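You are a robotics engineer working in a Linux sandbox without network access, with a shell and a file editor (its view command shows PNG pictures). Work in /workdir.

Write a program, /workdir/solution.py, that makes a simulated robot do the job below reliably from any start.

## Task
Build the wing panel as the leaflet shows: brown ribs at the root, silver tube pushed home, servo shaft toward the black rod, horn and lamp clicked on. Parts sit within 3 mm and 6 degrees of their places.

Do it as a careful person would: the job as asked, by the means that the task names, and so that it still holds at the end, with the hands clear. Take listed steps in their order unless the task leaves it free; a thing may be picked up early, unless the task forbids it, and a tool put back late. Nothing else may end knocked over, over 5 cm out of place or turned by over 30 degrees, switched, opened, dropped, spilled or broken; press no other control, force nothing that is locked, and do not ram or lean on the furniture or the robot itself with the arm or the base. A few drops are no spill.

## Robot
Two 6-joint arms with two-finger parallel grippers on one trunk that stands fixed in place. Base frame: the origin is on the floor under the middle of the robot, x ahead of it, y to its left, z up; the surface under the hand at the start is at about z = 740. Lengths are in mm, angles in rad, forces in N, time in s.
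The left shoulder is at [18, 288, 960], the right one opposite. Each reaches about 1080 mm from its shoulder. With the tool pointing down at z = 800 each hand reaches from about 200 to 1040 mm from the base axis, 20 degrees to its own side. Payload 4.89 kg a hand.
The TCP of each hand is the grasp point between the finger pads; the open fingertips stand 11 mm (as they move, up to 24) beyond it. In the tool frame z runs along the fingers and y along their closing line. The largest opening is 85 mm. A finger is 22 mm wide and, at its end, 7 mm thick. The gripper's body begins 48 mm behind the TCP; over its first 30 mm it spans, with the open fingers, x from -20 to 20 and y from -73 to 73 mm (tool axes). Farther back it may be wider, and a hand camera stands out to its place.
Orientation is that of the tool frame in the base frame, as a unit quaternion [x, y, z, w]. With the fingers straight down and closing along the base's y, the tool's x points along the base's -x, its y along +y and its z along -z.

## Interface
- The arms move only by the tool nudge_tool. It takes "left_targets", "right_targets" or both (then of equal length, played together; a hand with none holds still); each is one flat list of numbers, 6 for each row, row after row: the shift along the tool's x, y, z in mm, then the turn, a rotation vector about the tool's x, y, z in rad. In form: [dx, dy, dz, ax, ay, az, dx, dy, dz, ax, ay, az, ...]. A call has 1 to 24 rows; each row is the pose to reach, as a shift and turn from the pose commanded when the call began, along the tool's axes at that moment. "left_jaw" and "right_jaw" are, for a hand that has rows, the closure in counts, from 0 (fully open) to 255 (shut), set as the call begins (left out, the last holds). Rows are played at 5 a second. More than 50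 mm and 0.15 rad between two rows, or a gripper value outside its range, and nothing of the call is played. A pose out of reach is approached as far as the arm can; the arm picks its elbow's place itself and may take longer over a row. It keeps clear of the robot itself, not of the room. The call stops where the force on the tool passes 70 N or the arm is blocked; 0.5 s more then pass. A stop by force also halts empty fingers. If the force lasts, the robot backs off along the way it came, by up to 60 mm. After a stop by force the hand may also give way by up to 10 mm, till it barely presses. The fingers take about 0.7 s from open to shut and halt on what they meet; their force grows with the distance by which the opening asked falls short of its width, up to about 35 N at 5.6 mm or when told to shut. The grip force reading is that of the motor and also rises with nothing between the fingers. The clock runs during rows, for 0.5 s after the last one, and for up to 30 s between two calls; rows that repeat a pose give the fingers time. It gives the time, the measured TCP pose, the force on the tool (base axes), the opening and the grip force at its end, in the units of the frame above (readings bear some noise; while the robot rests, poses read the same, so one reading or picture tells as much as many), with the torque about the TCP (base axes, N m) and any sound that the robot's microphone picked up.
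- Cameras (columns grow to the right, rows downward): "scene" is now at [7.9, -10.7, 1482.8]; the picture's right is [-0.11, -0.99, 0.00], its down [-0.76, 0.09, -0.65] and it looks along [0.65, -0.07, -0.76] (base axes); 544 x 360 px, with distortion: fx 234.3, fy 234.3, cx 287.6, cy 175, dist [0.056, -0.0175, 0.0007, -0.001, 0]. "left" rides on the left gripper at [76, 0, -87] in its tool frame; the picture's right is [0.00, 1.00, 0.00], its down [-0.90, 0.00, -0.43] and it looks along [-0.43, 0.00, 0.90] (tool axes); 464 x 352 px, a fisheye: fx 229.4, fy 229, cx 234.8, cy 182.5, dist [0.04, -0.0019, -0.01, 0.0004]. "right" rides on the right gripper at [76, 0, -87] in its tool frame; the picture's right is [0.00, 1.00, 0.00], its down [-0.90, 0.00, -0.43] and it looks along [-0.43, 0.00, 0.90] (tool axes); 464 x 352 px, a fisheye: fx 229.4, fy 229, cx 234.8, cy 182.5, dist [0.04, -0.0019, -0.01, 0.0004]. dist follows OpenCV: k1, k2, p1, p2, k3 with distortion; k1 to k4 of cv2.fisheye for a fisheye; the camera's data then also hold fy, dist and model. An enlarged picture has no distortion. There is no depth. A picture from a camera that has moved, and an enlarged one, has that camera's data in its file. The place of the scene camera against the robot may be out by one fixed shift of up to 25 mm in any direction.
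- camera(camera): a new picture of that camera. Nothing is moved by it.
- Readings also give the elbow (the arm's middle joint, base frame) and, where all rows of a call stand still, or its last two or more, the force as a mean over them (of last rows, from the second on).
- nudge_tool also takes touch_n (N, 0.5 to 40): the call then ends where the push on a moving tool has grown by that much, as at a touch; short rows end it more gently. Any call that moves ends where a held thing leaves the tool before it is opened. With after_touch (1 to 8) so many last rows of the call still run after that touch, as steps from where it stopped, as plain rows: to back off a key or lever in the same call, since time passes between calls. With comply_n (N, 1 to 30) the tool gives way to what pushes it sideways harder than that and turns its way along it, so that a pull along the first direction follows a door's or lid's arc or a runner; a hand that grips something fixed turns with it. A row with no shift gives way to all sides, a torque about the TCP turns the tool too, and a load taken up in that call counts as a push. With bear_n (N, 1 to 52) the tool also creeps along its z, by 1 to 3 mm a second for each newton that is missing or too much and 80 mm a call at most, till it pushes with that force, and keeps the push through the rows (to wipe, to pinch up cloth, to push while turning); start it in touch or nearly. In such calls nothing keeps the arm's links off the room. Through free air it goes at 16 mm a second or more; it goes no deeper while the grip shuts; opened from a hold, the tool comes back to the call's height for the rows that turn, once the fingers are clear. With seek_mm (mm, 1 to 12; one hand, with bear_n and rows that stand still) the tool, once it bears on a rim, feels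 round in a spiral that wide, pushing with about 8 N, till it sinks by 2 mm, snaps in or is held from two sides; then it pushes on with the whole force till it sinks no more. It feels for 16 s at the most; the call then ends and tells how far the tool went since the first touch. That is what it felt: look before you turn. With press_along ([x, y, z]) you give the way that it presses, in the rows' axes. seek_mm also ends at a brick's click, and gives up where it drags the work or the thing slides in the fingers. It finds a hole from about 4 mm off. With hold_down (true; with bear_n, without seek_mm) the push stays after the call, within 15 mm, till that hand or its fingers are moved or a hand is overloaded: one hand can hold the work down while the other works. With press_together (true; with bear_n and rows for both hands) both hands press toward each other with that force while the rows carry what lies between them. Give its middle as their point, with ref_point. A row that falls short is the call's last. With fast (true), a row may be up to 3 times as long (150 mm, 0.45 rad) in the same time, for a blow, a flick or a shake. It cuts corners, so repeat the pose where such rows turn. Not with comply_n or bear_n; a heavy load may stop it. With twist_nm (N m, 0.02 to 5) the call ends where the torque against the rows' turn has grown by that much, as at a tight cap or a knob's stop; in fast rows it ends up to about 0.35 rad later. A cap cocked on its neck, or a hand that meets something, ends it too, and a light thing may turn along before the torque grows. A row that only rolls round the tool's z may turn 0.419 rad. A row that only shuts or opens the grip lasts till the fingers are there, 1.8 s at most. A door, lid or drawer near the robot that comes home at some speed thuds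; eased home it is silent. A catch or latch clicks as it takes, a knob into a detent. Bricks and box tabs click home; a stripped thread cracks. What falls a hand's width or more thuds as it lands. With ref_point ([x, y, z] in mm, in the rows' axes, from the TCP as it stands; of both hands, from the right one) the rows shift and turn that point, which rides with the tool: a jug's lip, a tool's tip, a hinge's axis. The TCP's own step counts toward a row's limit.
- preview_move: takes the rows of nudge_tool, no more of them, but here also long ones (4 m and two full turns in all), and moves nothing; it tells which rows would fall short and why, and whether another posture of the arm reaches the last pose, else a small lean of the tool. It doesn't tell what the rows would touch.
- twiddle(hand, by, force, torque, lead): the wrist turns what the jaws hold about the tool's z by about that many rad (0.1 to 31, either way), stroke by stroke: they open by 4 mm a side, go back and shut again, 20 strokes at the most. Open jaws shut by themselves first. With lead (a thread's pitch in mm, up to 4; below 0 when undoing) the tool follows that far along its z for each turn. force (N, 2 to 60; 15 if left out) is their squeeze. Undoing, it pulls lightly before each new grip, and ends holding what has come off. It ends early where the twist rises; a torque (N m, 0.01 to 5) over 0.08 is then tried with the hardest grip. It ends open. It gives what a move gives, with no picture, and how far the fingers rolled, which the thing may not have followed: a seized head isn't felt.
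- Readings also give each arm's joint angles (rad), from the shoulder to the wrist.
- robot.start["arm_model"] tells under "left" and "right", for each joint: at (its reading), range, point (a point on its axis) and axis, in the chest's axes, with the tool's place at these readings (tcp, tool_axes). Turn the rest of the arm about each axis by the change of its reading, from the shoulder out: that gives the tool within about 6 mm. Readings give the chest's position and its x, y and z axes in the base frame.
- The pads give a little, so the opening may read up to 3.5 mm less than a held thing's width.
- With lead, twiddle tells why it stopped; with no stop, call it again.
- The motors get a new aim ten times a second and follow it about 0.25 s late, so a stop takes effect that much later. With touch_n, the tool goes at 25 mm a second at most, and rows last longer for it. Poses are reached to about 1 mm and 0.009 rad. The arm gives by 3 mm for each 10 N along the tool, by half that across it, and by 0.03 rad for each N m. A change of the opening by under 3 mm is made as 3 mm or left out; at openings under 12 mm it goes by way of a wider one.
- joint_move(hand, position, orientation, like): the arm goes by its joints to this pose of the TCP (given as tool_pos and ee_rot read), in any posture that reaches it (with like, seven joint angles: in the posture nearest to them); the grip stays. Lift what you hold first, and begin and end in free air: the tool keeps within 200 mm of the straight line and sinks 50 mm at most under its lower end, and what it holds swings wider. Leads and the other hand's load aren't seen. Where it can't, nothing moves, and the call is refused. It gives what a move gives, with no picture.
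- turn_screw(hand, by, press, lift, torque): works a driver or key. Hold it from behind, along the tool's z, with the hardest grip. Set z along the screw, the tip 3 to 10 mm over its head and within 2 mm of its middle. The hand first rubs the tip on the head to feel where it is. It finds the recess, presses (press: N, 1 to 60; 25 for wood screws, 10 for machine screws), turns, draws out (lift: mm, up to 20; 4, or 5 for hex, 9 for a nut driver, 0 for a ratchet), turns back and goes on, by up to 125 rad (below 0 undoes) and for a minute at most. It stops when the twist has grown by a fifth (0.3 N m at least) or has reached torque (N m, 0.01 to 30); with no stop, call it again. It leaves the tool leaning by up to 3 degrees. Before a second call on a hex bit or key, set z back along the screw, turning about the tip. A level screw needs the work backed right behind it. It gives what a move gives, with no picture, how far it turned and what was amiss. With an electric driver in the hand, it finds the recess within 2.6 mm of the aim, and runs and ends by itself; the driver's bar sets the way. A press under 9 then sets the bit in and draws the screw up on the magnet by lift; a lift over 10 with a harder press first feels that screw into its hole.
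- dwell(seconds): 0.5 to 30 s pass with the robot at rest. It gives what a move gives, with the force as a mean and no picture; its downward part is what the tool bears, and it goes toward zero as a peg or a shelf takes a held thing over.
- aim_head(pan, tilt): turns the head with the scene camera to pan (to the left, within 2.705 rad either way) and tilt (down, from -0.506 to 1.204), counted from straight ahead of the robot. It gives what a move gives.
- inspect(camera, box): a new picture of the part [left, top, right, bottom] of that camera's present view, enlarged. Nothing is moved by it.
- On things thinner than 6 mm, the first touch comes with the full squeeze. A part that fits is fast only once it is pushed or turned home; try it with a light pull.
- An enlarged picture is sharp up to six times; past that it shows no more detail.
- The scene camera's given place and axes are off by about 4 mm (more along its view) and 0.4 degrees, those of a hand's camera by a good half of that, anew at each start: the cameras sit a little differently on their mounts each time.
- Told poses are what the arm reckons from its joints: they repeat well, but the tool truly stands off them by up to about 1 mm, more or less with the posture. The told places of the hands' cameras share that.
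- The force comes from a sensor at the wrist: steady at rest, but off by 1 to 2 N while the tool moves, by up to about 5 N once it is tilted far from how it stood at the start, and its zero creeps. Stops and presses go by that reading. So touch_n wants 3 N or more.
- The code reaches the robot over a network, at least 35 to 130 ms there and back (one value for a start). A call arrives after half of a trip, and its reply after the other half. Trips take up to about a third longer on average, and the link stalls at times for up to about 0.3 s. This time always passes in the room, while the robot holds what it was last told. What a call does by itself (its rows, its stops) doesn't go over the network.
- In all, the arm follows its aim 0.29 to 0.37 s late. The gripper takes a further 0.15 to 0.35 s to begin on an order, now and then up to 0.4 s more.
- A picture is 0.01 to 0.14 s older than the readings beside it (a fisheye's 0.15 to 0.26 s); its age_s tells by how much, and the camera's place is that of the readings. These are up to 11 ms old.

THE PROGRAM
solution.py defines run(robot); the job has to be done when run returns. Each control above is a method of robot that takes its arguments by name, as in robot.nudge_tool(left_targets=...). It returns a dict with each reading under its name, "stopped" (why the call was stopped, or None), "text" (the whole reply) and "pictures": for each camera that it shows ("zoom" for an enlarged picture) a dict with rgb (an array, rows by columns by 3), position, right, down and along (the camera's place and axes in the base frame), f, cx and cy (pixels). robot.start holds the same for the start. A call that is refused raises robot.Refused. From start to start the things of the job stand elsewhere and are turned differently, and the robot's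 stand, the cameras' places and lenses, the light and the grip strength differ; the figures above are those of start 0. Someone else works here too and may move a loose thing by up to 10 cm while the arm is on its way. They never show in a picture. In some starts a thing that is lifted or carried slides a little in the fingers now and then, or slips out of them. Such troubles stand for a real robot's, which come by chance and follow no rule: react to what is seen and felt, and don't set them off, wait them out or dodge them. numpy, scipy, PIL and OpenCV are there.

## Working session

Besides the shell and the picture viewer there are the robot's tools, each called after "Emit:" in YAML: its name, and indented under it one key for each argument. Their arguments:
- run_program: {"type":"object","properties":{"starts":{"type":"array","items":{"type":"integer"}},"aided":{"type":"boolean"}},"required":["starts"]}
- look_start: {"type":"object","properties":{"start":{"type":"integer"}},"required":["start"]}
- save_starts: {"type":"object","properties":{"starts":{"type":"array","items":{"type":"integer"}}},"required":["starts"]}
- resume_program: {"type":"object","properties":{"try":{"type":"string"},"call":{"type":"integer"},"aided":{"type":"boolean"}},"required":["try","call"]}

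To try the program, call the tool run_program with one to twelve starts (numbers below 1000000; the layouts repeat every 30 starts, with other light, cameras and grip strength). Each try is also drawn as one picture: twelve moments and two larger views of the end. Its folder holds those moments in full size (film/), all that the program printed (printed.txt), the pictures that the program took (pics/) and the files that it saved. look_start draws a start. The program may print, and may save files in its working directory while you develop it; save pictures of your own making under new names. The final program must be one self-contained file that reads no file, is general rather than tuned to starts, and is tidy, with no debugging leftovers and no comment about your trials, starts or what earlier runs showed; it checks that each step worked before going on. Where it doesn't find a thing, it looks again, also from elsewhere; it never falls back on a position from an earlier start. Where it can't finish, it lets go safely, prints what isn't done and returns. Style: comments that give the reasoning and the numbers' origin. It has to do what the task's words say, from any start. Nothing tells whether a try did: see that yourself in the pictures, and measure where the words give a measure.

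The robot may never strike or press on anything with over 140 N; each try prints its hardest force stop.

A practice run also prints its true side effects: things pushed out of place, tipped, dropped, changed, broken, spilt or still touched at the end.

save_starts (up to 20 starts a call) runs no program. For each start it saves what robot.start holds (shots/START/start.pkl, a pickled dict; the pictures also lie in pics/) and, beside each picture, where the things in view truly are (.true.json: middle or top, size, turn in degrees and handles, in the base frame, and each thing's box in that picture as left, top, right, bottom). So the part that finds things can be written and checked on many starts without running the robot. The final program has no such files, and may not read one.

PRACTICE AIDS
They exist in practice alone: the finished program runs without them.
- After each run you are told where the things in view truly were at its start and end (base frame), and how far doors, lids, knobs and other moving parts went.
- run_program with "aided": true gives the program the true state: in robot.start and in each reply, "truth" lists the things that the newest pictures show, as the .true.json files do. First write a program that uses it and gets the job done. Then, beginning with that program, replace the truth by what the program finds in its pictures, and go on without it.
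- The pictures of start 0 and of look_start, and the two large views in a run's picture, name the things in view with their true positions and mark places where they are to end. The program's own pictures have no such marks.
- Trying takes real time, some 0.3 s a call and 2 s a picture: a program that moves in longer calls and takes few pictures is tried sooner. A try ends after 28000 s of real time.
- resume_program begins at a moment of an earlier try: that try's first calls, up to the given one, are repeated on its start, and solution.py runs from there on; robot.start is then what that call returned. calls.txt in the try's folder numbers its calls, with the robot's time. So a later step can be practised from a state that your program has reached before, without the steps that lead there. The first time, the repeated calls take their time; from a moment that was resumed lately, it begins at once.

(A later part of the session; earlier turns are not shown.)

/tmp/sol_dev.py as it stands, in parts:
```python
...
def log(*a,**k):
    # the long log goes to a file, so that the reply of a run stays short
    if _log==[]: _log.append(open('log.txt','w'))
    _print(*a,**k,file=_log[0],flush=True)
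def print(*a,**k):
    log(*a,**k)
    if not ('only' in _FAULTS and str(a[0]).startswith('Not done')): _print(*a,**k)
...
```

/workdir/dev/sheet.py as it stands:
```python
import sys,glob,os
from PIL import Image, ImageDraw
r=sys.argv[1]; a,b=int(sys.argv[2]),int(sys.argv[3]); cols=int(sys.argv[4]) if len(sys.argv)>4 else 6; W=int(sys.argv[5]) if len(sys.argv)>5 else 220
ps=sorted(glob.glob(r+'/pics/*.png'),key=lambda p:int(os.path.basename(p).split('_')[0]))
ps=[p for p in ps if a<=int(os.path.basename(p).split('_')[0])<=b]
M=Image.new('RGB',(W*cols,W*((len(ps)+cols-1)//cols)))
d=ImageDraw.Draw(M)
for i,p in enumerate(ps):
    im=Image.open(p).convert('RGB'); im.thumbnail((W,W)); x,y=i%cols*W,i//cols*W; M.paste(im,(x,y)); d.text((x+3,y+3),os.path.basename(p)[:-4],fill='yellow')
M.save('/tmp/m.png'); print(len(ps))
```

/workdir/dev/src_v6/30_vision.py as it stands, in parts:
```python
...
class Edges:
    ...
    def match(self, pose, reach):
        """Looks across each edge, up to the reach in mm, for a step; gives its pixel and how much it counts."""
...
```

Emit:
run_program:
  starts: [25,26,27,28,29]
  aided: false

```text
start 25: the program ran to its end; ended at 43 s after 25 calls; force stops 0; side effects: none; picture: runs/053_start25/film.png
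truly, at the start (base frame, mm): spruce spar middle [589.0, 139.0, 757.0], turned -88.0 degrees; spruce spar middle [623.0, 140.0, 757.0], turned -88.0 degrees; spruce spar middle [657.0, 142.0, 757.0], turned -88.0 degrees; plywood rib middle [848.0, -231.0, 759.0], turned -59.0 degrees; plywood rib middle [802.0, -154.0, 759.0], turned -59.0 degrees; plywood rib middle [879.0, -282.0, 759.0], turned -59.0 degrees; balsa rib middle [786.0, -128.0, 759.0], turned -59.0 degrees; balsa rib middle [833.0, -205.0, 759.0], turned -59.0 degrees; balsa rib middle [864.0, -256.0, 759.0], turned -59.0 degrees; balsa rib middle [817.0, -179.0, 759.0], turned -59.0 degrees; white wing tip middle [659.0, -297.0, 757.0], turned 4.0 degrees; carbon rod middle [827.0, 548.0, 757.0], turned -13.0 degrees; aluminium joiner tube middle [819.0, 513.0, 758.0], turned -13.0 degrees; trailing edge strip middle [837.0, 590.0, 756.0], turned -13.0 degrees; servo mount middle [812.0, 393.0, 747.0], turned -91.0 degrees; aileron servo middle [654.0, 364.0, 757.0], turned -160.0 degrees
truly, at the end (base frame, mm): spruce spar middle [589.0, 139.0, 757.0], turned -88.0 degrees; spruce spar middle [623.0, 140.0, 757.0], turned -88.0 degrees; spruce spar middle [657.0, 142.0, 757.0], turned -88.0 degrees; plywood rib middle [848.0, -231.0, 759.0], turned -59.0 degrees; plywood rib middle [802.0, -154.0, 759.0], turned -59.0 degrees; plywood rib middle [879.0, -282.0, 759.0], turned -59.0 degrees; balsa rib middle [786.0, -128.0, 759.0], turned -59.0 degrees; balsa rib middle [833.0, -205.0, 759.0], turned -59.0 degrees; balsa rib middle [864.0, -256.0, 759.0], turned -59.0 degrees; balsa rib middle [817.0, -179.0, 759.0], turned -59.0 degrees; white wing tip middle [659.0, -297.0, 757.0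], turned 4.0 degrees; carbon rod middle [827.0, 548.0, 757.0], turned -13.0 degrees; aluminium joiner tube middle [819.0, 513.0, 758.0], turned -13.0 degrees; trailing edge strip middle [837.0, 590.0, 756.0], turned -13.0 degrees; servo mount middle [812.0, 393.0, 747.0], turned -91.0 degrees; aileron servo middle [654.0, 364.0, 757.0], turned -160.0 degrees
the right arm fell short
Not done: lower spar, rib 1, rib 2, rib 3, rib 4, rib 5, rib 6, rib 7, wing tip, front top spar, rear top spar, trailing edge, black rod, silver tube, servo mount, servo, lamp, horn.

start 26: the program ran to its end; ended at 1176 s after 854 calls; force stops 0; side effects: none; picture: runs/053_start26/film.png
truly, at the start (base frame, mm): spruce spar middle [427.0, 199.0, 757.0], turned -91.0 degrees; spruce spar middle [461.0, 199.0, 757.0], turned -91.0 degrees; spruce spar middle [494.0, 198.0, 757.0], turned -91.0 degrees; plywood rib middle [682.0, -265.0, 759.0], turned -103.0 degrees; plywood rib middle [702.0, -178.0, 759.0], turned -103.0 degrees; plywood rib middle [668.0, -324.0, 759.0], turned -103.0 degrees; balsa rib middle [709.0, -148.0, 759.0], turned -103.0 degrees; balsa rib middle [688.0, -236.0, 759.0], turned -103.0 degrees; balsa rib middle [675.0, -294.0, 759.0], turned -103.0 degrees; balsa rib middle [695.0, -207.0, 759.0], turned -103.0 degrees; white wing tip middle [499.0, -219.0, 757.0], turned -10.0 degrees; carbon rod middle [641.0, 564.0, 757.0], turned -13.0 degrees; aluminium joiner tube middle [633.0, 529.0, 758.0], turned -13.0 degrees; trailing edge strip middle [651.0, 606.0, 756.0], turned -13.0 degrees; servo mount middle [718.0, 388.0, 747.0], turned -70.0 degrees; aileron servo middle [640.0, 406.0, 757.0], turned 171.0 degrees
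truly, at the end (base frame, mm): spruce spar middle [679.0, 151.0, 787.0], turned -90.0 degrees; spruce spar middle [618.0, 151.0, 795.0], turned -90.0 degrees; spruce spar middle [618.0, 152.0, 773.0], turned -90.0 degrees; plywood rib middle [644.0, 270.0, 784.0], turned -90.0 degrees; plywood rib middle [644.0, 315.0, 784.0], turned -90.0 degrees; plywood rib middle [644.0, 225.0, 784.0], turned -90.0 degrees; balsa rib middle [644.0, 180.0, 784.0], turned -90.0 degrees; balsa rib middle [644.0, 65.0, 784.0], turned -90.0 degrees; balsa rib middle [644.0, 25.0, 784.0], turned -90.0 degrees; balsa rib middle [644.0, 135.0, 784.0], turned -90.0 degrees; white wing tip middle [644.0, -22.0, 787.0], turned -90.0 degrees; carbon rod middle [573.0, 152.0, 788.0], turned -90.0 degrees; aluminium joiner tube middle [640.0, 276.0, 783.0], turned 90.0 degrees; trailing edge strip middle [742.0, 158.0, 772.0], turned -90.0 degrees; servo mount middle [648.0, 101.0, 793.0], turned -90.0 degrees; aileron servo middle [648.0, 101.0, 797.0], turned 0.0 degrees
servo: the fingers did not close on the servo
The wing panel is built.

start 27: the program ran to its end; ended at 1032 s after 738 calls; force stops 0; side effects: none; picture: runs/053_start27/film.png
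truly, at the start (base frame, mm): spruce spar middle [434.0, -13.0, 757.0], turned -95.0 degrees; spruce spar middle [468.0, -15.0, 757.0], turned -95.0 degrees; spruce spar middle [502.0, -18.0, 757.0], turned -95.0 degrees; plywood rib middle [563.0, -395.0, 759.0], turned -90.0 degrees; plywood rib middle [563.0, -305.0, 759.0], turned -90.0 degrees; plywood rib middle [563.0, -455.0, 759.0], turned -90.0 degrees; balsa rib middle [563.0, -275.0, 759.0], turned -90.0 degrees; balsa rib middle [563.0, -365.0, 759.0], turned -90.0 degrees; balsa rib middle [563.0, -425.0, 759.0], turned -90.0 degrees; balsa rib middle [563.0, -335.0, 759.0], turned -90.0 degrees; white wing tip middle [772.0, -542.0, 757.0], turned -124.0 degrees; carbon rod middle [567.0, 405.0, 757.0], turned -16.0 degrees; aluminium joiner tube middle [557.0, 371.0, 758.0], turned -16.0 degrees; trailing edge strip middle [579.0, 447.0, 756.0], turned -16.0 degrees; servo mount middle [682.0, 283.0, 747.0], turned -114.0 degrees; aileron servo middle [523.0, 216.0, 757.0], turned -167.0 degrees
truly, at the end (base frame, mm): spruce spar middle [679.0, 4.0, 787.0], turned -90.0 degrees; spruce spar middle [618.0, 1.0, 795.0], turned -90.0 degrees; spruce spar middle [618.0, 2.0, 773.0], turned -90.0 degrees; plywood rib middle [643.0, 120.0, 784.0], turned -90.0 degrees; plywood rib middle [643.0, 165.0, 784.0], turned -90.0 degrees; plywood rib middle [643.0, 75.0, 784.0], turned -90.0 degrees; balsa rib middle [643.0, 30.0, 784.0], turned -90.0 degrees; balsa rib middle [644.0, -85.0, 784.0], turned -90.0 degrees; balsa rib middle [644.0, -125.0, 784.0], turned -90.0 degrees; balsa rib middle [643.0, -15.0, 784.0], turned -90.0 degrees; white wing tip middle [644.0, -172.0, 787.0], turned -90.0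 degrees; carbon rod middle [573.0, 3.0, 788.0], turned -90.0 degrees; aluminium joiner tube middle [640.0, 124.0, 783.0], turned 90.0 degrees; trailing edge strip middle [742.0, 8.0, 772.0], turned -90.0 degrees; servo mount middle [649.0, -51.0, 793.0], turned -90.0 degrees; aileron servo middle [650.0, -51.0, 797.0], turned 0.0 degrees
silver tube: the silver tube slipped out of the fingers
front top spar: it may have moved
rear top spar: it may have moved
The wing panel is built.

start 28: the program ran to its end; ended at 945 s after 637 calls; force stops 0; side effects: none; picture: runs/053_start28/film.png
truly, at the start (base frame, mm): spruce spar middle [495.0, 8.0, 757.0], turned -91.0 degrees; spruce spar middle [529.0, 8.0, 757.0], turned -91.0 degrees; spruce spar middle [563.0, 7.0, 757.0], turned -91.0 degrees; plywood rib middle [739.0, -406.0, 759.0], turned -108.0 degrees; plywood rib middle [768.0, -320.0, 759.0], turned -108.0 degrees; plywood rib middle [720.0, -463.0, 759.0], turned -108.0 degrees; balsa rib middle [777.0, -292.0, 759.0], turned -108.0 degrees; balsa rib middle [749.0, -377.0, 759.0], turned -108.0 degrees; balsa rib middle [730.0, -434.0, 759.0], turned -108.0 degrees; balsa rib middle [758.0, -349.0, 759.0], turned -108.0 degrees; white wing tip middle [533.0, -352.0, 757.0], turned 138.0 degrees; carbon rod middle [730.0, 379.0, 757.0], turned -5.0 degrees; aluminium joiner tube middle [727.0, 343.0, 758.0], turned -5.0 degrees; trailing edge strip middle [734.0, 422.0, 756.0], turned -5.0 degrees; servo mount middle [604.0, 266.0, 747.0], turned 1.0 degrees; aileron servo middle [665.0, 271.0, 757.0], turned -156.0 degrees
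truly, at the end (base frame, mm): spruce spar middle [728.0, 1.0, 787.0], turned -90.0 degrees; spruce spar middle [667.0, 1.0, 795.0], turned -90.0 degrees; spruce spar middle [668.0, 2.0, 773.0], turned -90.0 degrees; plywood rib middle [692.0, 120.0, 784.0], turned -90.0 degrees; plywood rib middle [692.0, 165.0, 784.0], turned -90.0 degrees; plywood rib middle [692.0, 75.0, 784.0], turned -90.0 degrees; balsa rib middle [693.0, 30.0, 784.0], turned -90.0 degrees; balsa rib middle [693.0, -85.0, 784.0], turned -90.0 degrees; balsa rib middle [693.0, -125.0, 784.0], turned -90.0 degrees; balsa rib middle [693.0, -15.0, 784.0], turned -90.0 degrees; white wing tip middle [693.0, -171.0, 787.0], turned -90.0 degrees; carbon rod middle [621.0, 1.0, 788.0], turned -90.0 degrees; aluminium joiner tube middle [689.0, 125.0, 783.0], turned -90.0 degrees; trailing edge strip middle [792.0, 8.0, 772.0], turned -90.0 degrees; servo mount middle [697.0, -49.0, 793.0], turned -90.0 degrees; aileron servo middle [697.0, -49.0, 797.0], turned 0.0 degrees
The wing panel is built.

start 29: the program ran to its end; ended at 880 s after 642 calls; force stops 0; side effects: none; picture: runs/053_start29/film.png
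truly, at the start (base frame, mm): spruce spar middle [395.0, -11.0, 757.0], turned -90.0 degrees; spruce spar middle [429.0, -11.0, 757.0], turned -90.0 degrees; spruce spar middle [463.0, -12.0, 757.0], turned -90.0 degrees; plywood rib middle [698.0, -362.0, 759.0], turned -63.0 degrees; plywood rib middle [657.0, -282.0, 759.0], turned -63.0 degrees; plywood rib middle [725.0, -415.0, 759.0], turned -63.0 degrees; balsa rib middle [644.0, -255.0, 759.0], turned -63.0 degrees; balsa rib middle [684.0, -335.0, 759.0], turned -63.0 degrees; balsa rib middle [712.0, -389.0, 759.0], turned -63.0 degrees; balsa rib middle [671.0, -308.0, 759.0], turned -63.0 degrees; white wing tip middle [446.0, -430.0, 757.0], turned 148.0 degrees; carbon rod middle [634.0, 462.0, 757.0], turned -3.0 degrees; aluminium joiner tube middle [632.0, 427.0, 758.0], turned -3.0 degrees; trailing edge strip middle [636.0, 506.0, 756.0], turned -3.0 degrees; servo mount middle [669.0, 337.0, 747.0], turned 132.0 degrees; aileron servo middle [464.0, 319.0, 757.0], turned 126.0 degrees
truly, at the end (base frame, mm): spruce spar middle [628.0, 51.0, 787.0], turned -90.0 degrees; spruce spar middle [568.0, 52.0, 795.0], turned -90.0 degrees; spruce spar middle [568.0, 52.0, 773.0], turned -90.0 degrees; plywood rib middle [594.0, 170.0, 784.0], turned -90.0 degrees; plywood rib middle [593.0, 215.0, 784.0], turned -90.0 degrees; plywood rib middle [593.0, 125.0, 784.0], turned -90.0 degrees; balsa rib middle [593.0, 80.0, 784.0], turned -90.0 degrees; balsa rib middle [593.0, -35.0, 784.0], turned -90.0 degrees; balsa rib middle [593.0, -75.0, 784.0], turned -90.0 degrees; balsa rib middle [593.0, 35.0, 784.0], turned -90.0 degrees; white wing tip middle [593.0, -121.0, 787.0], turned -90.0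 degrees; carbon rod middle [522.0, 52.0, 788.0], turned -90.0 degrees; aluminium joiner tube middle [591.0, 176.0, 783.0], turned 90.0 degrees; trailing edge strip middle [692.0, 58.0, 772.0], turned -90.0 degrees; servo mount middle [598.0, -1.0, 793.0], turned -90.0 degrees; aileron servo middle [598.0, -1.0, 797.0], turned 0.0 degrees
The wing panel is built.
```

```bash
cd /workdir && cat dev/src/40_robot.py | grep -v "#DEV" | sed -n 60,300p
```

```text
        size = np.clip((np.ptp(at, axis=0) / shape).max(), self.size[0] / 6 / aspect + 1, 250) * shape
        corner = ((at.min(0) + at.max(0) - size) / 2).clip(0, self.size - size - 1)
        reply = self.link.call('inspect', camera=self.name, box=[int(v) for v in (*corner, *(corner + size))])
        return reply['pictures']['zoom']

    def picture(self, rgb, focal, centre, told):
        mat = mat_colour(rgb)
        self.mat = self.mat if mat is None else mat
        picture = Picture(rgb, focal, centre, inv(self.jig) @ told @ self.mount, self.mat)
        picture.told = told
        return picture

    def slopes(self, points, told):
        seen = carry(inv(inv(self.jig) @ told @ self.mount), points)
        return seen[:, :2] / np.maximum(seen[:, 2:], 1.0)

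    def shoot(self, points, told, aspect):
        zoom = self.enlarge(self.slopes(points, told), aspect)
        return self.picture(np.asarray(zoom['rgb']), zoom['f'], (zoom['cx'], zoom['cy']), camera_pose(zoom))


class Head(Camera):
    TILE = np.array([0.56, 0.36])   # slopes spanned by one tile of a panorama: about a pixel per mm on the table

    def __init__(self, link):
        super().__init__(link, 'scene')
        self.told = camera_pose(self.data)

    def aim(self, point):
        x, y, z = carry(self.jig, point) - self.told[:3, 3]
        self.link.call('aim_head', pan=math.atan2(y, x), tilt=math.atan2(-z, math.hypot(x, y)))
        self.told = camera_pose(self.link.call('camera', camera=self.name)['pictures'][self.name])

    def look(self, points):
        return self.shoot(points, self.told, self.size[0] / self.size[1])

    def panorama(self, points):
        """One sharp picture of a wide area. Its tiles share eye and axes, so they join by scale and shift alone."""
        slopes = self.slopes(points, self.told)
        low, span = slopes.min(0), np.ptp(slopes, axis=0)
        counts = np.ceil(span / (0.94 * self.TILE)).astype(int)
        focal = self.size[0] / self.TILE[0]
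        size = (span * focal).astype(int)
        total, weights = np.zeros((size[1], size[0], 3), np.float32), np.zeros((size[1], size[0], 1), np.float32)
        for cell in np.ndindex(*counts):
            middle = low + (np.array(cell) + 0.5) * span / counts
            zoom = self.enlarge(middle + 0.53 * span / counts * [(-1, -1), (-1, 1), (1, -1), (1, 1)],
                                self.size[0] / self.size[1])
            rgb, scale = np.asarray(zoom['rgb'], np.float32), focal / zoom['f']
            placing = np.c_[scale * np.eye(2), -low * focal - scale * np.array([zoom['cx'], zoom['cy']])]
            weight = cv2.warpAffine(np.pad(np.ones(np.array(rgb.shape[:2]) - 4), 2), placing, size)[..., None]
            total += weight * cv2.warpAffine(rgb, placing, size, flags=cv2.INTER_CUBIC)
            weights += weight
        rgb = (total / np.maximum(weights, 1e-6)).clip(0, 255).astype(np.uint8)
        return self.picture(rgb, focal, -low * focal, camera_pose(zoom))


def swing_and_yaw(tool):
    """Splits the tool's orientation into its lean from upright (a level rotation vector) and its yaw."""
    swing = arc(-UP, tool[:3, 2])
    return swing, yaw_of(turn(*-swing) @ tool @ DOWN)


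Posture = namedtuple('Posture', 'spare heading roll bend forearm')


class Arm(Camera):
    """An arm with its gripper and camera. Its poses are the TCP's, in the jig's frame."""

    def __init__(self, link, name):
        super().__init__(link, name)
        self.side = 1 if name == 'left' else -1
        self.camera_in_tool = inv(self.told) @ camera_pose(self.data)
        # The arm waits high and to its own side, out of the head's view and the other arm's way.
        self.parking = frame(480, 620 * self.side, 1080, 0.3 * self.side) @ DOWN
        self.aim = self.told    # the commanded pose, from which rows count; in the base frame
        self.held = None        # the thing in the fingers
        self.grip = None        # how they hold it

    def reading(self, name):
        return self.link.reply[f'{self.name}_{name}']

    @property
    def told(self):
        pose = frame(*self.reading('tool_pos'))
        pose[:3, :3] = Rotation.from_quat(self.reading('ee_rot')).as_matrix()
        return pose

    @property
    def tool(self):
        return inv(self.jig) @ self.told

    @property
    def width(self):
        return self.reading('width')

    @property
    def body(self):
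        """The gripper as something that blocks a view."""
        return gripper(round(max(self.width, 0)), False), self.tool, 0.8

    @property
    def load(self):
        """The pose of the held thing."""
        return self.tool @ inv(self.grip.tool)

    def posture(self, tool):
        """The arm at that pose: mm of reach to spare, the heading of its plane, the last joint's angle, the sine
        of the one before, and the place of the forearm's end.

        From the arm's model: the shoulder's axes cross at (60, 420, 960), the wrist is 242 mm behind the TCP and
        133 mm beside the arm's plane, a 100 mm link leads to it, and the two long links span 817 mm."""
        pose = self.jig @ tool
        across, _, along = pose[:3, :3].T
        shoulder = np.array([60, 420 * self.side, 960])
        wrist = pose[:3, 3] - 242 * along - shoulder
        heading = math.atan2(wrist[1], wrist[0]) + self.side * math.asin(133 / max(norm(wrist[:2]), 133))
        ahead = np.array([math.cos(heading), math.sin(heading), 0])
        link = UP * (along @ ahead) - ahead * along[2]
        end = wrist - 100 * unit(link)
        roll = math.atan2(-link @ pose[:3, 1], -link @ across)
        return Posture(817 - math.hypot(end @ ahead, end[2]), heading, roll, norm(link),
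                       carry(inv(self.jig), shoulder + end))

    def reaches(self, tool):
        """The last joint ends at 3.05 rad. With 600 mm to spare the forearm folds onto the upper arm, and close
        in front of the chest it meets the trunk or the other arm. A wrist that is nearly straight may flip over."""
        posture = self.posture(tool)
        x, y, _ = carry(self.jig, posture.forearm)
        return (6 < posture.spare < 600 and abs(posture.roll) < 2.95 and posture.bend > 0.27
                and (x > 260 or y * self.side > 200))

    def strain(self, tool):
        """A cost, from 0 to about 1, for poses near the ends of the arm's range."""
        posture = self.posture(tool)
        return 0.1 * abs(posture.roll) + 5 * max(0, abs(posture.roll) - 2.75) + max(0, 1 - posture.spare / 30)

    def pulled_in(self, tool):
        """The pose, shifted toward the shoulder as far as the reach calls for."""
        while self.posture(tool).spare < 8:
            heading = self.posture(tool).heading
            tool = frame(-5 * math.cos(heading), -5 * math.sin(heading)) @ tool
        return tool

    def path(self, start, goal, step=ROW_SHIFT):
        """Poses a row apart on the straight way, turning the way round that the last joint allows."""
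        ends = []
        for pose in (start, goal):
            swing, yaw = swing_and_yaw(pose)
            _, heading, roll, *_ = self.posture(pose)
            ends.append(np.r_[pose[:3, 3], swing, heading + roll + wrap(yaw - heading - roll)])
        change = ends[1] - ends[0]
        count = max(1, math.ceil(max(norm(change[:3]) / step, (norm(change[3:6]) + abs(change[6])) / ROW_TURN)))
        return [twist(v[:6]) @ frame(yaw=v[6]) @ DOWN for v in np.linspace(*ends, count + 1)[1:]]

    def play(self, poses, opening=None, **options):
        """One call of rows. Rows count from the commanded pose, so that is kept track of through stops."""
        start, end = self.aim, self.jig @ poses[-1]
        options[f'{self.name}_targets'] = [float(v) for pose in poses for v in untwist(inv(start) @ self.jig @ pose)]
        if opening is not None:
            options[f'{self.name}_jaw'] = int(np.interp(opening, *zip(*JAW_WIDTHS)))
        reply = self.link.call('nudge_tool', **options)
        if not reply['stopped'] and 'bear_n' not in options and 'out of reach' not in reply['text']:
            self.aim = end
        elif "on the row's line" in reply['text']:
            way = unit((end - start)[:3, 3])
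            self.aim = frame(*way * (way @ (self.told - end)[:3, 3])) @ end
        else:
            self.aim = self.told
        return reply

    def resync(self):
        """Commands the present pose outright, in free air.

        After a stop the commanded pose is known only as finely as the readings, and a long way magnifies that.
        With it known, the arm is off by no more than half of its steps, which are 1 mm and 0.01 rad."""
        self.aim = self.told
        self.link.call('joint_move', hand=self.name, position=self.aim[:3, 3].tolist(),
                       orientation=Rotation.from_matrix(self.aim[:3, :3]).as_quat().tolist(),
                       like=self.reading('joint angles'))

    def follow(self, poses, opening=None, **options):
        """Plays the poses and comes to rest at the last; tells whether something stopped the arm on the way."""
        poses = poses + poses[-1:]
        for first in range(0, len(poses), ROWS - 2):
            reply = self.play(poses[first:first + ROWS - 2], opening, **options)
            if self.held and ('left the tool' in (reply['stopped'] or '') or self.width < 1.5):
                part, self.held = self.held, None
                part.lose(self.load)
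                raise Trouble(f'the {part.kind.name} slipped out of the fingers')
            if reply['stopped'] or 'out of reach' in reply['text']:
                break
        return bool(reply['stopped'])

    def move(self, goal, opening=None):
        """Goes through free air to the goal."""
        if self.follow(self.path(inv(self.jig) @ self.aim, goal), opening):
            raise Trouble(f'the {self.name} arm was stopped: {self.link.reply["stopped"]}')
        if norm(untwist(inv(goal) @ self.tool) * (1, 1, 1, 100, 100, 100)) > 12:
            raise Trouble(f'the {self.name} arm fell short')

    def feel(self, goal, force, step):
        """Goes to the goal by steps of that length, unless it meets that force first; tells whether it did.

        The force reads up to 2 N off on the move, so a touch takes 3 to 5 N. A stop acts 0.3 s late, which is
        one and a half steps: the finer the work, the shorter they are."""
        return self.follow(self.path(inv(self.jig) @ self.aim, goal, step), touch_n=force)

    def back_off(self, distance):
        self.move(self.pulled_in(self.tool @ frame(z=-distance)))

    def park(self):
        """Goes up clear of the work and then to the place for waiting."""
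        goal = inv(self.jig) @ self.parking
        if norm((self.tool - goal)[:3, 3]) > 30:
            self.move(self.pulled_in(raised(self.tool, max(0, 130 - self.tool[2, 3]))))
            self.move(goal)

    def set_fingers(self, opening):
        """The fingers begin late, so a second call waits for them."""
        self.play([self.tool], opening)
        self.play([self.tool])

    def look(self, points):
        picture = self.shoot(points, self.told @ self.camera_in_tool, 1.0)
        picture.blockers.append(self.body)
        return picture
```

```bash
cd /workdir && sed -n '/    def find_jig/,/    def panorama/p' dev/src/50_job.py; sed -n '/    def view/,/^    def /p' dev/src/*.py; cat runs/053_start25/calls.txt | tr '\n' ';'
```

```text
    def find_jig(self):
        """Finds the jig with the head and makes it the frame of all places."""
        for arm in self.arms:
            arm.park()
        for y in (0, 350, -350):
            self.head.aim((700, y, 0))
            region = ((400, 1000), (y - 450, y + 450))
            wide = self.head.look(box(*region, (0,)))
            for guess in sightings(wide, COMBS, 'blue', region, most=2, swing=0.5):
                pose = self.fit_jig(self.head.look(around(JIG, guess, 30)), guess, 30)
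                if pose is not None:
                    for camera in (self.head, *self.arms):
                        camera.jig = camera.jig @ pose
                    self.head.aim((-20, -160, 0))
                    return
        raise Trouble('the jig was not found')

    @staticmethod
    def fit_jig(picture, guess, doubt):
        """The jig's pose in a picture that shows most of it, if it is within the doubt of the guess."""
        x, y, _ = carry(guess, COMBS.middle)
        region = ((x - doubt, x + doubt), (y - doubt, y + doubt))
        combs, whole = Matcher([picture], COMBS, 'blue'), Matcher([picture], JIG, 'blue')
        for pose in sightings(picture, COMBS, 'blue', region, frame(yaw=yaw_of(guess)), 1, 0.08):
            pose = combs.search(pose, (15, 15, 25, 0, 0, 0.03))
            pose = whole.refine(pose, (FREE, FREE, FREE, 0.002, 0.002, FREE), reaches=(4, 2, 1, 1))
            if combs.support(pose) > SEEN:
                return pose
        return None

    def calibrate(self, arm, y):
        """Finds how the camera sits on the gripper and where this arm reckons the jig to be, from views of the jig
        round that y; tells whether they showed enough of it.

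        Turning and leaning the hand between the views tells the two apart."""
        self.partner(arm).park()
        arm.move(frame(70, y, 250) @ DOWN, 20)
        pose = self.fit_jig(arm.look(around(JIG, np.eye(4), 40)), np.eye(4), 45)
        if pose is None:
            return False
        arm.jig = arm.jig @ pose
        views = []
        for yaw, lean in ((-1.3, 0.1), (0, -0.35), (0, 0.3), (1.3, 0.1)):
            arm.move(arm.pulled_in(frame(20, y, 125, yaw) @ DOWN @ turn(y=lean) @ frame(x=-45)))
            picture = arm.look(box((-45, 125), (y - 85, y + 85), (BED,)))
            combs, whole = Matcher([picture], COMBS, 'blue'), Matcher([picture], JIG, 'blue')
            pose = combs.search(np.eye(4), (9, 9, 6, 0, 0, 0.012))
            pose = whole.refine(pose, (5, 5, 5, 0.01, 0.01, 0.01), reaches=(2, 1, 0.5, 0.5))
            if combs.support(pose) > SEEN:
                views.append((picture, Edges(picture, JIG, pose, most=60).points, pose))
        if len(views) < 3:
            return False

        def misfit(v):
            # Each error is divided by its likely size: the jig's place, the camera's on its mount, a model's edge.
            errors = [v / (20, 20, 20, 0.002, 0.002, 0.02, 3, 3, 3, 0.005, 0.005, 0.005)]
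            for picture, points, pose in views:
                expected = picture.pose @ inv(twist(v[6:])) @ inv(picture.pose) @ twist(v[:6])
                error = (picture.pixels(points, expected) - picture.pixels(points, pose))
                errors.append((error / picture.scale(points)[:, None]).ravel() / 0.3)
            return np.concatenate(errors)

        solution = least_squares(misfit, np.zeros(12), x_scale=[1, 1, 1, 0.003, 0.003, 0.003] * 2).x
        arm.jig, arm.mount = arm.jig @ twist(solution[:6]), twist(solution[6:])
        return True

    def panorama(self):
    def view(self, arm, tool, opening, points):
        """A picture of the points from that pose of the hand, or from the nearest that is in reach and clear."""
        tool = arm.pulled_in(tool)
        while self.room(gripper(round(opening)), tool) < 8:
            tool = arm.pulled_in(raised(tool, 15))
        self.travel(arm, tool, opening)
        return arm.look(points)

    def examine(self, part, spot):
1 1.1 s nudge_tool;2 4.1 s nudge_tool;3 5.2 s nudge_tool;4 8.2 s nudge_tool;5 9.3 s aim_head;6 9.4 s camera;7 9.5 s inspect;8 10.1 s inspect;9 11.6 s aim_head;10 11.6 s camera;11 15.0 s nudge_tool;12 15.1 s inspect;13 18.5 s nudge_tool;14 18.5 s inspect;15 22.3 s nudge_tool;16 22.4 s inspect;17 24.5 s nudge_tool;18 24.6 s inspect;19 28.1 s nudge_tool;20 28.2 s inspect;21 29.6 s nudge_tool;22 33.0 s nudge_tool;23 37.4 s nudge_tool;24 38.6 s nudge_tool;25 42.9 s nudge_tool;
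```

```bash
cd /workdir && sed -n 1,103p dev/src/60_build.py | grep -v "#DEV"; sed -n '/    def pictures_of/,/    def put/p;/    def inspect/,/    def deliver/p' dev/src/60_build.py | grep -v "#DEV"; grep -n "\.move(" dev/src/*.py | grep -v pulled_in
```

```text
# ---------------------------------------------------------------------------------------------- building

@dataclass
class Seat:
    """A place of the wing and the kind of part that belongs there."""
    name: str
    kind: Kind
    pose: np.ndarray        # in the frame of the base
    entry: float            # mm from where the part may first touch to home
    base: 'Seat' = None     # the seat of the part that it goes on; None for the jig
    clicks: bool = False
    slack: float = 1.8      # mm from home within which a touch is taken for the seat's end
    beyond: float = 3.5     # mm past home that the hand aims at, to be sure of that touch
    way: tuple = (0, 0, 1)  # out of the seat
    butts: bool = False     # whether the part is then slid against the stop at the root
    disturbs: tuple = ()    # the earlier seats whose parts its fitting can move
    part: Thing = None

    @property
    def target(self):
        return (self.base.part.pose if self.base else np.eye(4)) @ self.pose


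def leaflet_steps():
    """The seats in the leaflet's order."""
    spanwise = math.pi / 2
    # The lower spar butts against the root's stop, so that its other end stays short of the wing tip's wall.
    lower_spar = Seat('lower spar', SPRUCE_SPAR, frame(0, -163.6, BED, spanwise), 7.3, butts=True)
    ribs = [Seat(f'rib {number}', BROWN_RIB if number <= 3 else BALSA_RIB, frame(25, y, BED), 9.4)
            for number, y in enumerate(SLOTS, 1)]
    # A wing tip that comes down on the lower spar's end levers the ribs up, with too little force to be felt.
    tip = Seat('wing tip', WING_TIP, frame(25, TIP_SLOT, BED), 9.4, disturbs=ribs)
    long_parts = [Seat('front top spar', SPRUCE_SPAR, frame(0, -163.6, 52, spanwise), 6),
                  Seat('rear top spar', SPRUCE_SPAR, frame(60, -163.6, 44.3, spanwise), 7),
                  Seat('trailing edge', EDGE_STRIP, frame(122.6, -157, BED, -spanwise), 7),
                  Seat('black rod', CARBON_ROD, frame(-46, -163.6, 45.2, spanwise), 7.5)]
    # The tube is lined up with its end over the mat, passes the three brown ribs and ends at the fourth rib. It is
    # aimed half a mm short of that, since ribs that it rocks work the long parts along.
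    tube = Seat('silver tube', SILVER_TUBE, frame(22, -40, 40, spanwise), 160, way=(0, 1, 0), slack=5, beyond=0,
                disturbs=long_parts)
    mount = Seat('servo mount', SERVO_MOUNT, frame(30, -215, 45.6), 12.4)
    servo = Seat('servo', AILERON_SERVO, frame(z=-6.2), 18.6, mount)
    return [lower_spar, *ribs, tip, *long_parts, tube, mount, servo,
            Seat('lamp', RED_LAMP, frame(-0.8, 2, 28.1), 6.1, tip, True, 3.2),
            Seat('horn', SERVO_HORN, frame(SHAFT, 0, 29.6), 4.8, servo, True, 3.2)]


TOP_SPARS = Shape([box((-5, 5), (-339, 11), (52, 58)), box((55, 65), (-339, 11), (44.3, 50.3))])
RUBS = ((0, 0), (1, 0), (-1, 0), (0, 1), (0, -1), (2, 0), (-2, 0))     # mm; the seats are tightest along x


class Builder(Planner):
    def __init__(self, robot):
        super().__init__(robot)
        self.seats = leaflet_steps()

    def sight(self, part, target, arms, loyalty):
        """Looks at the part from where a hand will take it; gives that hand, or None if the part isn't there."""
        shape, take = part.shape, self.choose_take(part, target, arms)
        if take:
            arm, opening, views = take.arm, take.opening, [self.standoff(take, 60)]
        else:
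            arm, opening = arms[0], 40
            views = [frame(*carry(part.pose, shape.middle)[:2], shape.top(part.pose) + 70) @ DOWN]
        if shape.radius > 100:
            # Only an end shows how a long part lies lengthwise.
            along = (inv(part.pose) @ views[0])[0, 3]
            views.insert(0, shifted(views[0], part.pose[:3, 0] * (math.copysign(shape.high[0] - 35, along) - along)))
        pictures = [self.view(arm, view, opening, around(shape, part.pose, 20)) for view in views]
        matcher = self.matcher(part, pictures)
        _, pose = matcher.recognise(part.pose, loyalty)
        if shape is RIB and slant(pose) < 0.4:
            # After a jolt, a rib leans in its slot.
            pose = matcher.rock(pose)
        seen = min(self.matcher(part, [picture]).support(pose) for picture in pictures)
        if slant(pose) > 0.4:
            # A fit that has sunk into what the part lies on would leave the fingers no room beside it.
            pose = raised(pose, np.clip(-self.room(shape, pose, part), 0, 2))
        if seen < SEEN:
            part.lose(part.pose)
            return None
        part.pose = pose
        return arm

    def find(self, part, target):
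        """Goes from guess to guess until a hand sees the part; gives that hand."""
        if part.unsure:
            part.lose(part.pose)
        if part.pose is not None:
            # From above, a rib or the trailing edge hardly shows which way round it is; the head saw that.
            loyalty = 0.3 if part.shape in (RIB, STRIP) or slant(part.pose) > 0.1 else 0.04
            if arm := self.sight(part, target, self.nearer_arms(part.pose[1, 3]), loyalty):
                return arm
        for part.pose in self.guesses(part):
            if arm := self.sight(part, target, self.nearer_arms(part.pose[1, 3]), 0.3):
                return arm
        raise Trouble(f'the {part.kind.name} was not found')

    @staticmethod
    def pictures_of(self, arm, part, target, near):
        """Pictures of a part at its seat, anchored to the jig by a wide one that takes in the near points."""
        pictures = [arm.look(near)]
        if part.shape.radius < 50:
            pictures.append(arm.look(np.vstack([around(part.shape, pose, 10) for pose in (part.pose, target)])))
        elif part.kind is SILVER_TUBE:
            pictures.append(arm.look(around(TUBE, part.pose, 5)))
        self.anchor(arm, pictures)
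        if part.shape.radius > 50:
            pictures.append(self.head.look(around(part.shape, part.pose, 20)))
            pictures[-1].blockers.append(arm.body)
            self.anchor(self.head, pictures[-1:])
        return pictures

    def measure(self, arm, seat):
        """Sees how the held part sits in the fingers and where its seat is, both in the same pictures."""
        part, shape, colour = arm.held, arm.held.shape, arm.held.kind.colour
        part.pose = arm.load
        near = carry(arm.tool, box((-15, 110), (-60, 60), (20, 50)))
        if part.kind is SILVER_TUBE:
            near = box((-30, 80), (-10, 60), (BED, 55))
        pictures = self.pictures_of(arm, part, seat.target, near)
        if shape.radius < 50:
            pictures = pictures[1:]
        # A part can slide along the fingers' faces and pivot between them; the two tapered ones can also roll.
        matcher = Matcher(pictures, shape, 'pale' if colour == 'white' else colour, self.blockers(part),
                          arm.grip.tool @ arm.grip.contact)
        aside, roll = {WING_TIP: (1.5, 0.2), EDGE_STRIP: (0, 0.12)}.get(part.kind, (0, 0))
        spread = (6 * (not shape.slender), aside, 5, roll, 0.12, 0)
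        seen, pose = matcher.confirm(part.pose, (0.7, 0.4, 0.3, 0.005, 0.005, 0.01), spread)
        if shape.slender:
            pose = self.matcher(part, pictures[-1:]).lengthwise(pose)
        if seen < 0.2:
            raise Trouble(f'the {part.kind.name} is not seen in the fingers')
        part.pose, arm.grip = pose, replace(arm.grip, tool=inv(pose) @ arm.tool)
        if seat.base:
            base = seat.base.part
            base.pose = self.matcher(base, pictures).refine(base.pose, (1, 1, 0.2, 0.01, 0.01, 0.03))
        elif seat.kind is SERVO_MOUNT:
            spars = [thing for thing in self.things if thing.kind is SPRUCE_SPAR]
            shift = Matcher(pictures, TOP_SPARS, 'spruce', self.blockers(*spars)).refine(
                np.eye(4), (1, 1e-3, 1e-3, 1e-5, 1e-5, 1e-5))
            seat.pose = frame(30 + shift[0, 3] - seat.pose[0, 3]) @ seat.pose

    def put(self, seat, hold):
    def inspect(self, arm, part):
        """Sees how a part sits that has just been put in its seat."""
        tilt, target = min(0.15, 6 / part.shape.radius), part.pose
        spread, enough = (6 * (not part.shape.slender), 4, 6, 0.03, tilt, tilt), SEEN
        if part.kind is SILVER_TUBE:
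            # The holes hold the tube in line. It mirrors the wood round it, so it shows poorly and misleads a search.
            spread, enough = np.zeros(6), 0.2
        pictures = self.pictures_of(arm, part, target, carry(arm.tool, box((-30, 110), (-60, 60), (70, 100))))
        seen, pose = self.matcher(part, pictures).confirm(target, (1, 1, 0.2, 0.005, 0.005, tilt / 8), spread)
        if part.shape.slender:
            arm.park()
            pictures = [self.head.look(around(part.shape, target, 40))]
            self.anchor(self.head, pictures)
            pose = self.matcher(part, pictures).lengthwise(pose, 70)
        part.pose = pose
        if seen < enough:
            part.lose(target)

    @staticmethod
    def at_home(part, seat, tolerance=3):
        """Whether no corner of the part is farther from its place than that; the task allows 3 mm."""
        return part.pose is not None and any(part.shape.apart(part.pose @ likeness, seat.target) < tolerance
                                             for likeness in part.kind.likenesses)

    def pick_up(self, part, target, arm):
        """Takes the part that the arm has sighted; gives the arm that then holds it, or None if neither gets at it."""
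        take = self.choose_take(part, target, [arm])
        if take is None and self.choose_take(part, target, [self.partner(arm)]):
            arm = self.sight(part, target, [self.partner(arm)], 0.3)
            if arm is None:
                raise Trouble(f'the {part.kind.name} is not where it was seen')
            take = self.choose_take(part, target, [arm])
        if take is None:
            return None
        self.travel(arm, self.standoff(take, 15), take.opening, 5)
        self.grasp(part, take)
        self.clear_out(arm)
        return arm

    def make_room(self, part, target):
        """Frees a part that the fingers can't get at, by setting a neighbour aside or else by shoving it."""
        other = self.obstacle(part, target)
        arm = other and self.pick_up(other, None, self.find(other, None))
        if arm:
            self.lay_down(arm)
        else:
            self.shove(part)

    def deliver(self, arm, seat):
dev/src/40_robot.py:277:            self.move(goal)
dev/src/50_job.py:112:        arm.move(frame(70, y, 250) @ DOWN, 20)
dev/src/50_job.py:348:            arm.move(legs[0])
dev/src/50_job.py:352:                arm.move(pose, opening)
dev/src/60_build.py:189:            taker.move(hold.backed(60))
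dev/src/60_build.py:190:            giver.move(hold.pose @ giver.grip.tool)
dev/src/60_build.py:199:            taker.move(hold.backed(45))
dev/src/60_build.py:292:                arm.move(before)
dev/src/60_build.py:297:            arm.move(tool_at(seat.entry + 3))
dev/src/60_build.py:308:                    arm.move(tool_at(short() + (3 if is_tube else -1), aim + rub))
dev/src/60_build.py:328:            arm.move(shifted(arm.tool, way * (seat.entry + hover - short())))
```

```bash
cd /workdir && ls runs/053_start27/pics | grep zoom.png | tr '\n' ' ' | tail -c 1200; python dev/sheet.py runs/053_start27 520 715 8 200
```

```text
png 417_zoom.png 421_zoom.png 425_zoom.png 439_zoom.png 440_zoom.png 442_zoom.png 443_zoom.png 449_zoom.png 450_zoom.png 454_zoom.png 458_zoom.png 462_zoom.png 475_zoom.png 476_zoom.png 478_zoom.png 479_zoom.png 486_zoom.png 487_zoom.png 490_zoom.png 494_zoom.png 507_zoom.png 508_zoom.png 509_zoom.png 510_zoom.png 511_zoom.png 512_zoom.png 513_zoom.png 514_zoom.png 518_zoom.png 522_zoom.png 526_zoom.png 542_zoom.png 543_zoom.png 544_zoom.png 546_zoom.png 547_zoom.png 548_zoom.png 562_zoom.png 563_zoom.png 564_zoom.png 566_zoom.png 567_zoom.png 568_zoom.png 586_zoom.png 587_zoom.png 588_zoom.png 591_zoom.png 595_zoom.png 596_zoom.png 599_zoom.png 603_zoom.png 608_zoom.png 621_zoom.png 622_zoom.png 624_zoom.png 625_zoom.png 631_zoom.png 632_zoom.png 635_zoom.png 640_zoom.png 641_zoom.png 644_zoom.png 648_zoom.png 652_zoom.png 656_zoom.png 657_zoom.png 660_zoom.png 664_zoom.png 665_zoom.png 668_zoom.png 673_zoom.png 685_zoom.png 686_zoom.png 692_zoom.png 693_zoom.png 698_zoom.png 714_zoom.png 715_zoom.png 717_zoom.png 718_zoom.png 724_zoom.png 725_zoom.png 732_zoom.png 745_zoom.png 746_zoom.png 759_zoom.png 771_zoom.png 772_zoom.png 774_zoom.png 775_zoom.png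 788_zoom.png 789_zoom.png 49
```

View /tmp/m.png

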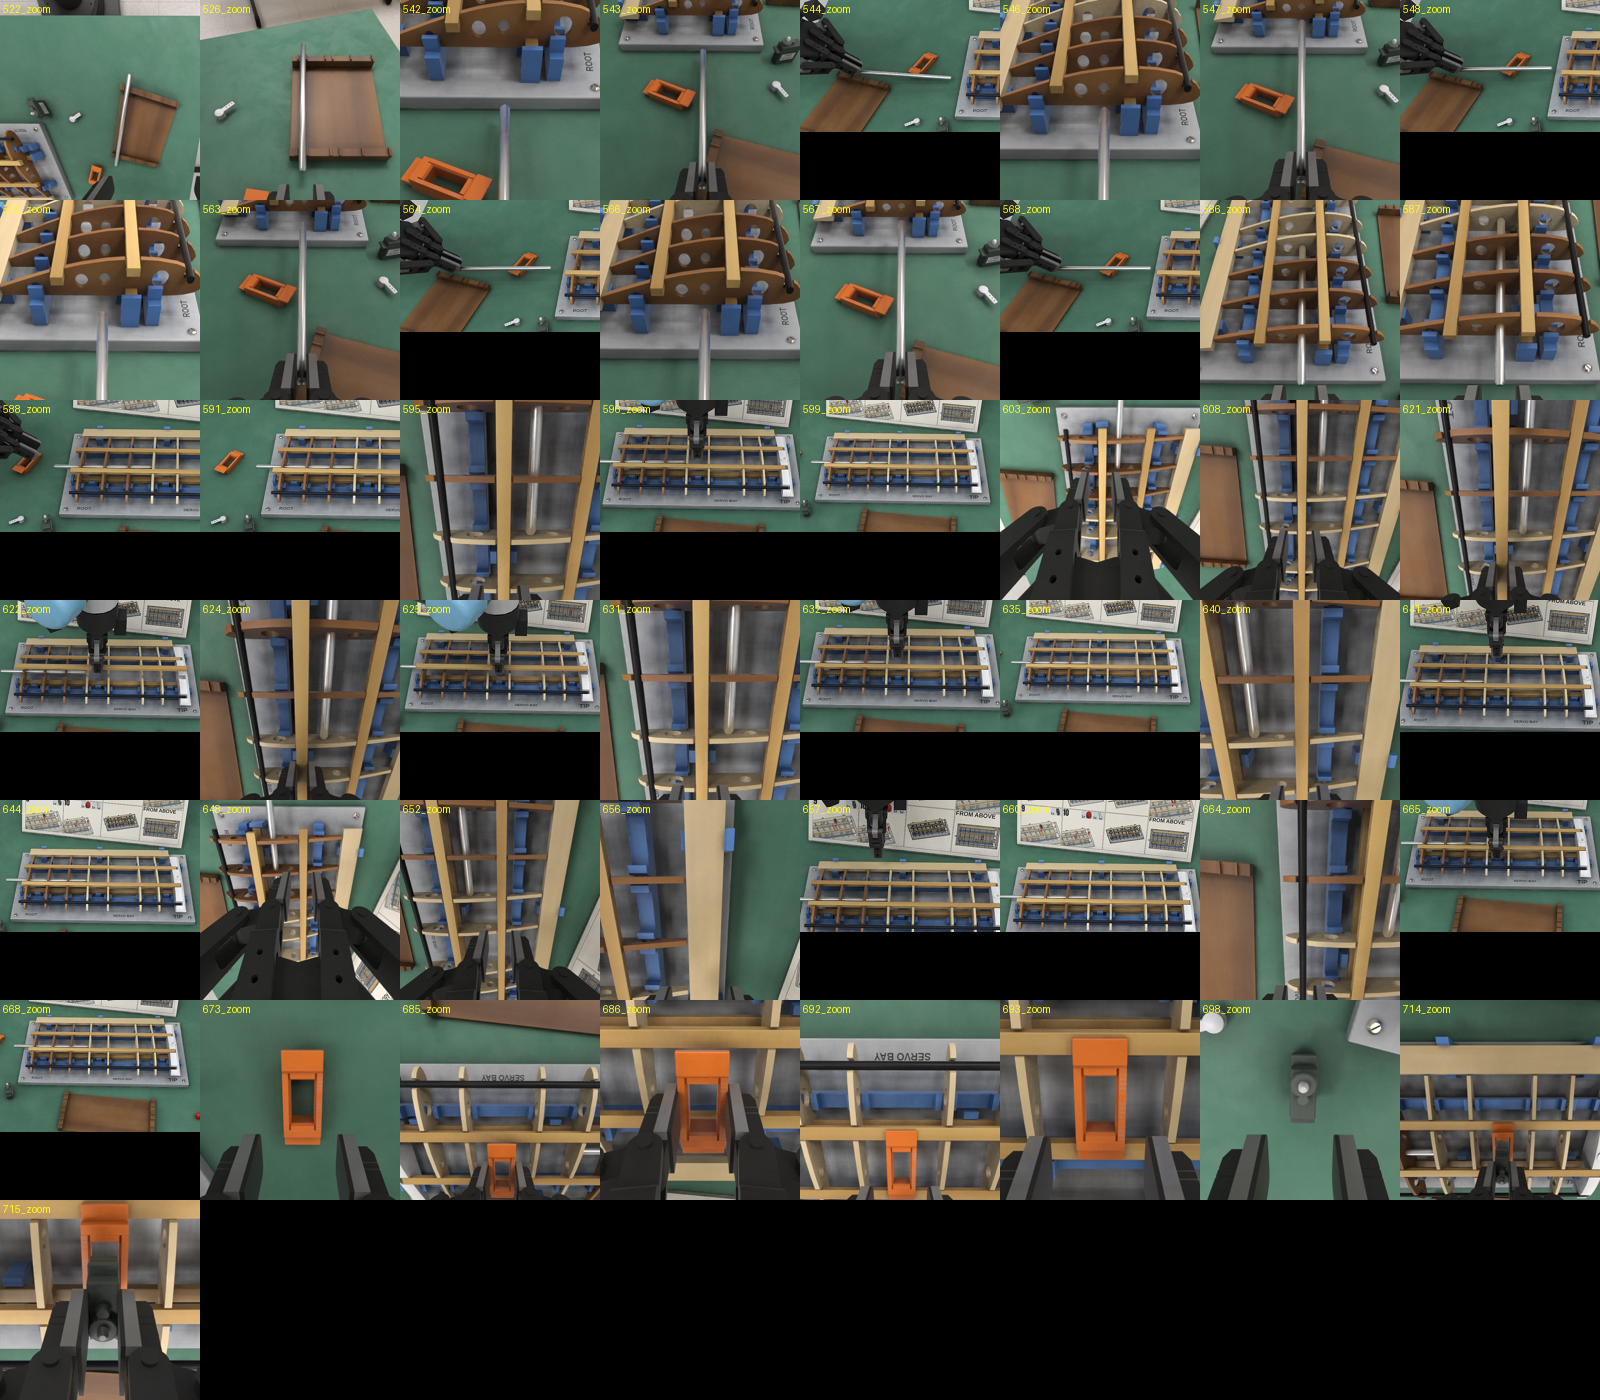

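```bash
cd /workdir && grep -n "'   placed'" dev/src/60_build.py | cut -c1-200; cat > /tmp/t.py <<'E'
import re,glob,collections,numpy as np
d=collections.defaultdict(list)
for f in glob.glob('runs/04[3-5]_*/log.txt')+glob.glob('runs/050_*/log.txt'):
    seat=None
    for l in open(f):
        m=re.match(r'== (.*?) call',l)
        if m: seat=re.sub(r' \d$','',m.group(1))
        m=re.match(r'\s+placed \[(.*?)\]',l)
        if m: d[seat].append([float(x) for x in m.group(1).split()])
for k,v in d.items():
    v=np.array(v); n=np.sort(np.linalg.norm(v[:,:3],axis=1))
    print(f'{k:26}',len(v),'med',np.median(n).round(2),'top',n[-6:].round(1),'mean',np.median(v[:,:3],axis=0).round(1))
E
python /tmp/t.py; sed -n '/    def apart/,/^    def /p' dev/src/10_geometry.py; sed -n '/    def travel/,/^    def \|^class/p' dev/src/50_job.py
```

```text
359:        log('   placed', untwist(inv(target) @ pose) * DEG, round(seen, 2))  #DEV
    def apart(self, pose, other):
        """How far a corner moves at the most from the one pose to the other."""
        return norm(carry(pose, self.corners) - carry(other, self.corners), axis=1).max()

    def distance(self, points):
    def travel(self, arm, goal, opening=None, room=10.0):
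        """Takes the hand, and what it holds, up, across and down to the goal, as low as keeps that room."""
        if not self.partner(arm).held:
            self.partner(arm).park()
        loads = [(gripper(round(max(arm.width, opening or 0))), np.eye(4))]
        loads += [(arm.held.shape, inv(arm.grip.tool))] if arm.held else []
        start = arm.tool

        def clear(legs):
            poses = [pose for a, b in zip(legs, legs[1:]) for pose in [a] + arm.path(a, b, 20)]
            return all(arm.posture(pose).spare > 0 and self.room(shape, pose @ offset, arm.held, enough=room) >= room
                       for pose in poses for shape, offset in loads)

        for height, detour in product(range(80, 280, 15), (False, True)):
            ends = [arm.pulled_in(raised(pose, max(0, height - pose[2, 3]))) for pose in (start, goal)]
            # The detour keeps to the front of the table, where a long part can turn clear of the leaflet.
            legs = [ends[0], *(frame(min(0, -50 - pose[0, 3])) @ pose for pose in ends if detour), ends[1]]
            if clear(legs):
                break
        else:
            raise Trouble(f'there is no clear way for the {arm.name} arm')
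        if norm(legs[0] - start) > 2:
            arm.move(legs[0])
        arm.resync()
        for before, pose in zip(legs, (*legs[1:], goal)):
            if norm(pose - before) > 0.01 or opening:
                arm.move(pose, opening)Traceback (most recent call last):
  File "/tmp/t.py", line 12, in <module>
    print(f'{k:26}',len(v),'med',np.median(n).round(2),'top',n[-6:].round(1),'mean',np.median(v[:,:3],axis=0).round(1))
            ^^^^^^
TypeError: unsupported format string passed to NoneType.__format__
```

```bash
cd /workdir && sed -i 's/{k:26}/{str(k):26}/' /tmp/t.py && python /tmp/t.py
```

```text
None                       18 med 0.71 top [0.8 0.8 0.8 0.8 0.9 0.9] mean [0.7 0.1 0.1]
rib                        121 med 0.33 top [0.7 0.7 0.7 0.7 0.7 0.7] mean [0.  0.1 0.1]
wing tip                   18 med 0.4 top [0.6 0.6 0.6 0.7 0.8 0.8] mean [-0.   0.3  0.1]
review rib                 126 med 0.27 top [0.6 0.6 0.6 0.6 0.7 0.7] mean [-0.   0.1  0.1]
front top spar             18 med 0.54 top [0.7 0.8 0.8 0.8 0.9 1.4] mean [-0.4  0.1  0.1]
rear top spar              18 med 0.56 top [0.7 0.8 0.8 0.8 0.8 0.9] mean [-0.5  0.1  0.1]
trailing edge              18 med 0.74 top [1.  1.  1.  1.1 1.2 1.8] mean [0.2 0.6 0.2]
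black rod                  18 med 0.91 top [1.1 1.1 1.2 1.2 1.3 1.5] mean [-0.6 -0.7 -0. ]
silver tube                18 med 0.42 top [0.7 0.7 0.8 0.9 0.9 1.6] mean [ 0.2  0.  -0. ]
review front top spar      18 med 0.76 top [0.9 0.9 1.2 1.2 1.3 1.6] mean [-0.5 -0.   0.1]
review rear top spar       18 med 0.78 top [1.1 1.1 1.1 1.2 1.2 1.3] mean [-0.7  0.   0.1]
review trailing edge       18 med 1.1 top [1.2 1.2 1.2 1.3 1.3 2. ] mean [0.3 1.  0.2]
review black rod           18 med 0.61 top [0.7 0.8 0.9 0.9 1.1 1.4] mean [-0.5  0.1  0. ]
servo mount                18 med 0.4 top [0.6 0.6 0.6 0.7 0.8 0.8] mean [-0.1 -0.1  0.1]
servo                      18 med 0.67 top [0.8 0.9 0.9 0.9 1.2 1.2] mean [ 0.1 -0.2  0. ]
horn                       20 med 0.83 top [1.1 1.1 1.2 1.2 1.7 1.8] mean [ 0.  -0.6  0. ]
```

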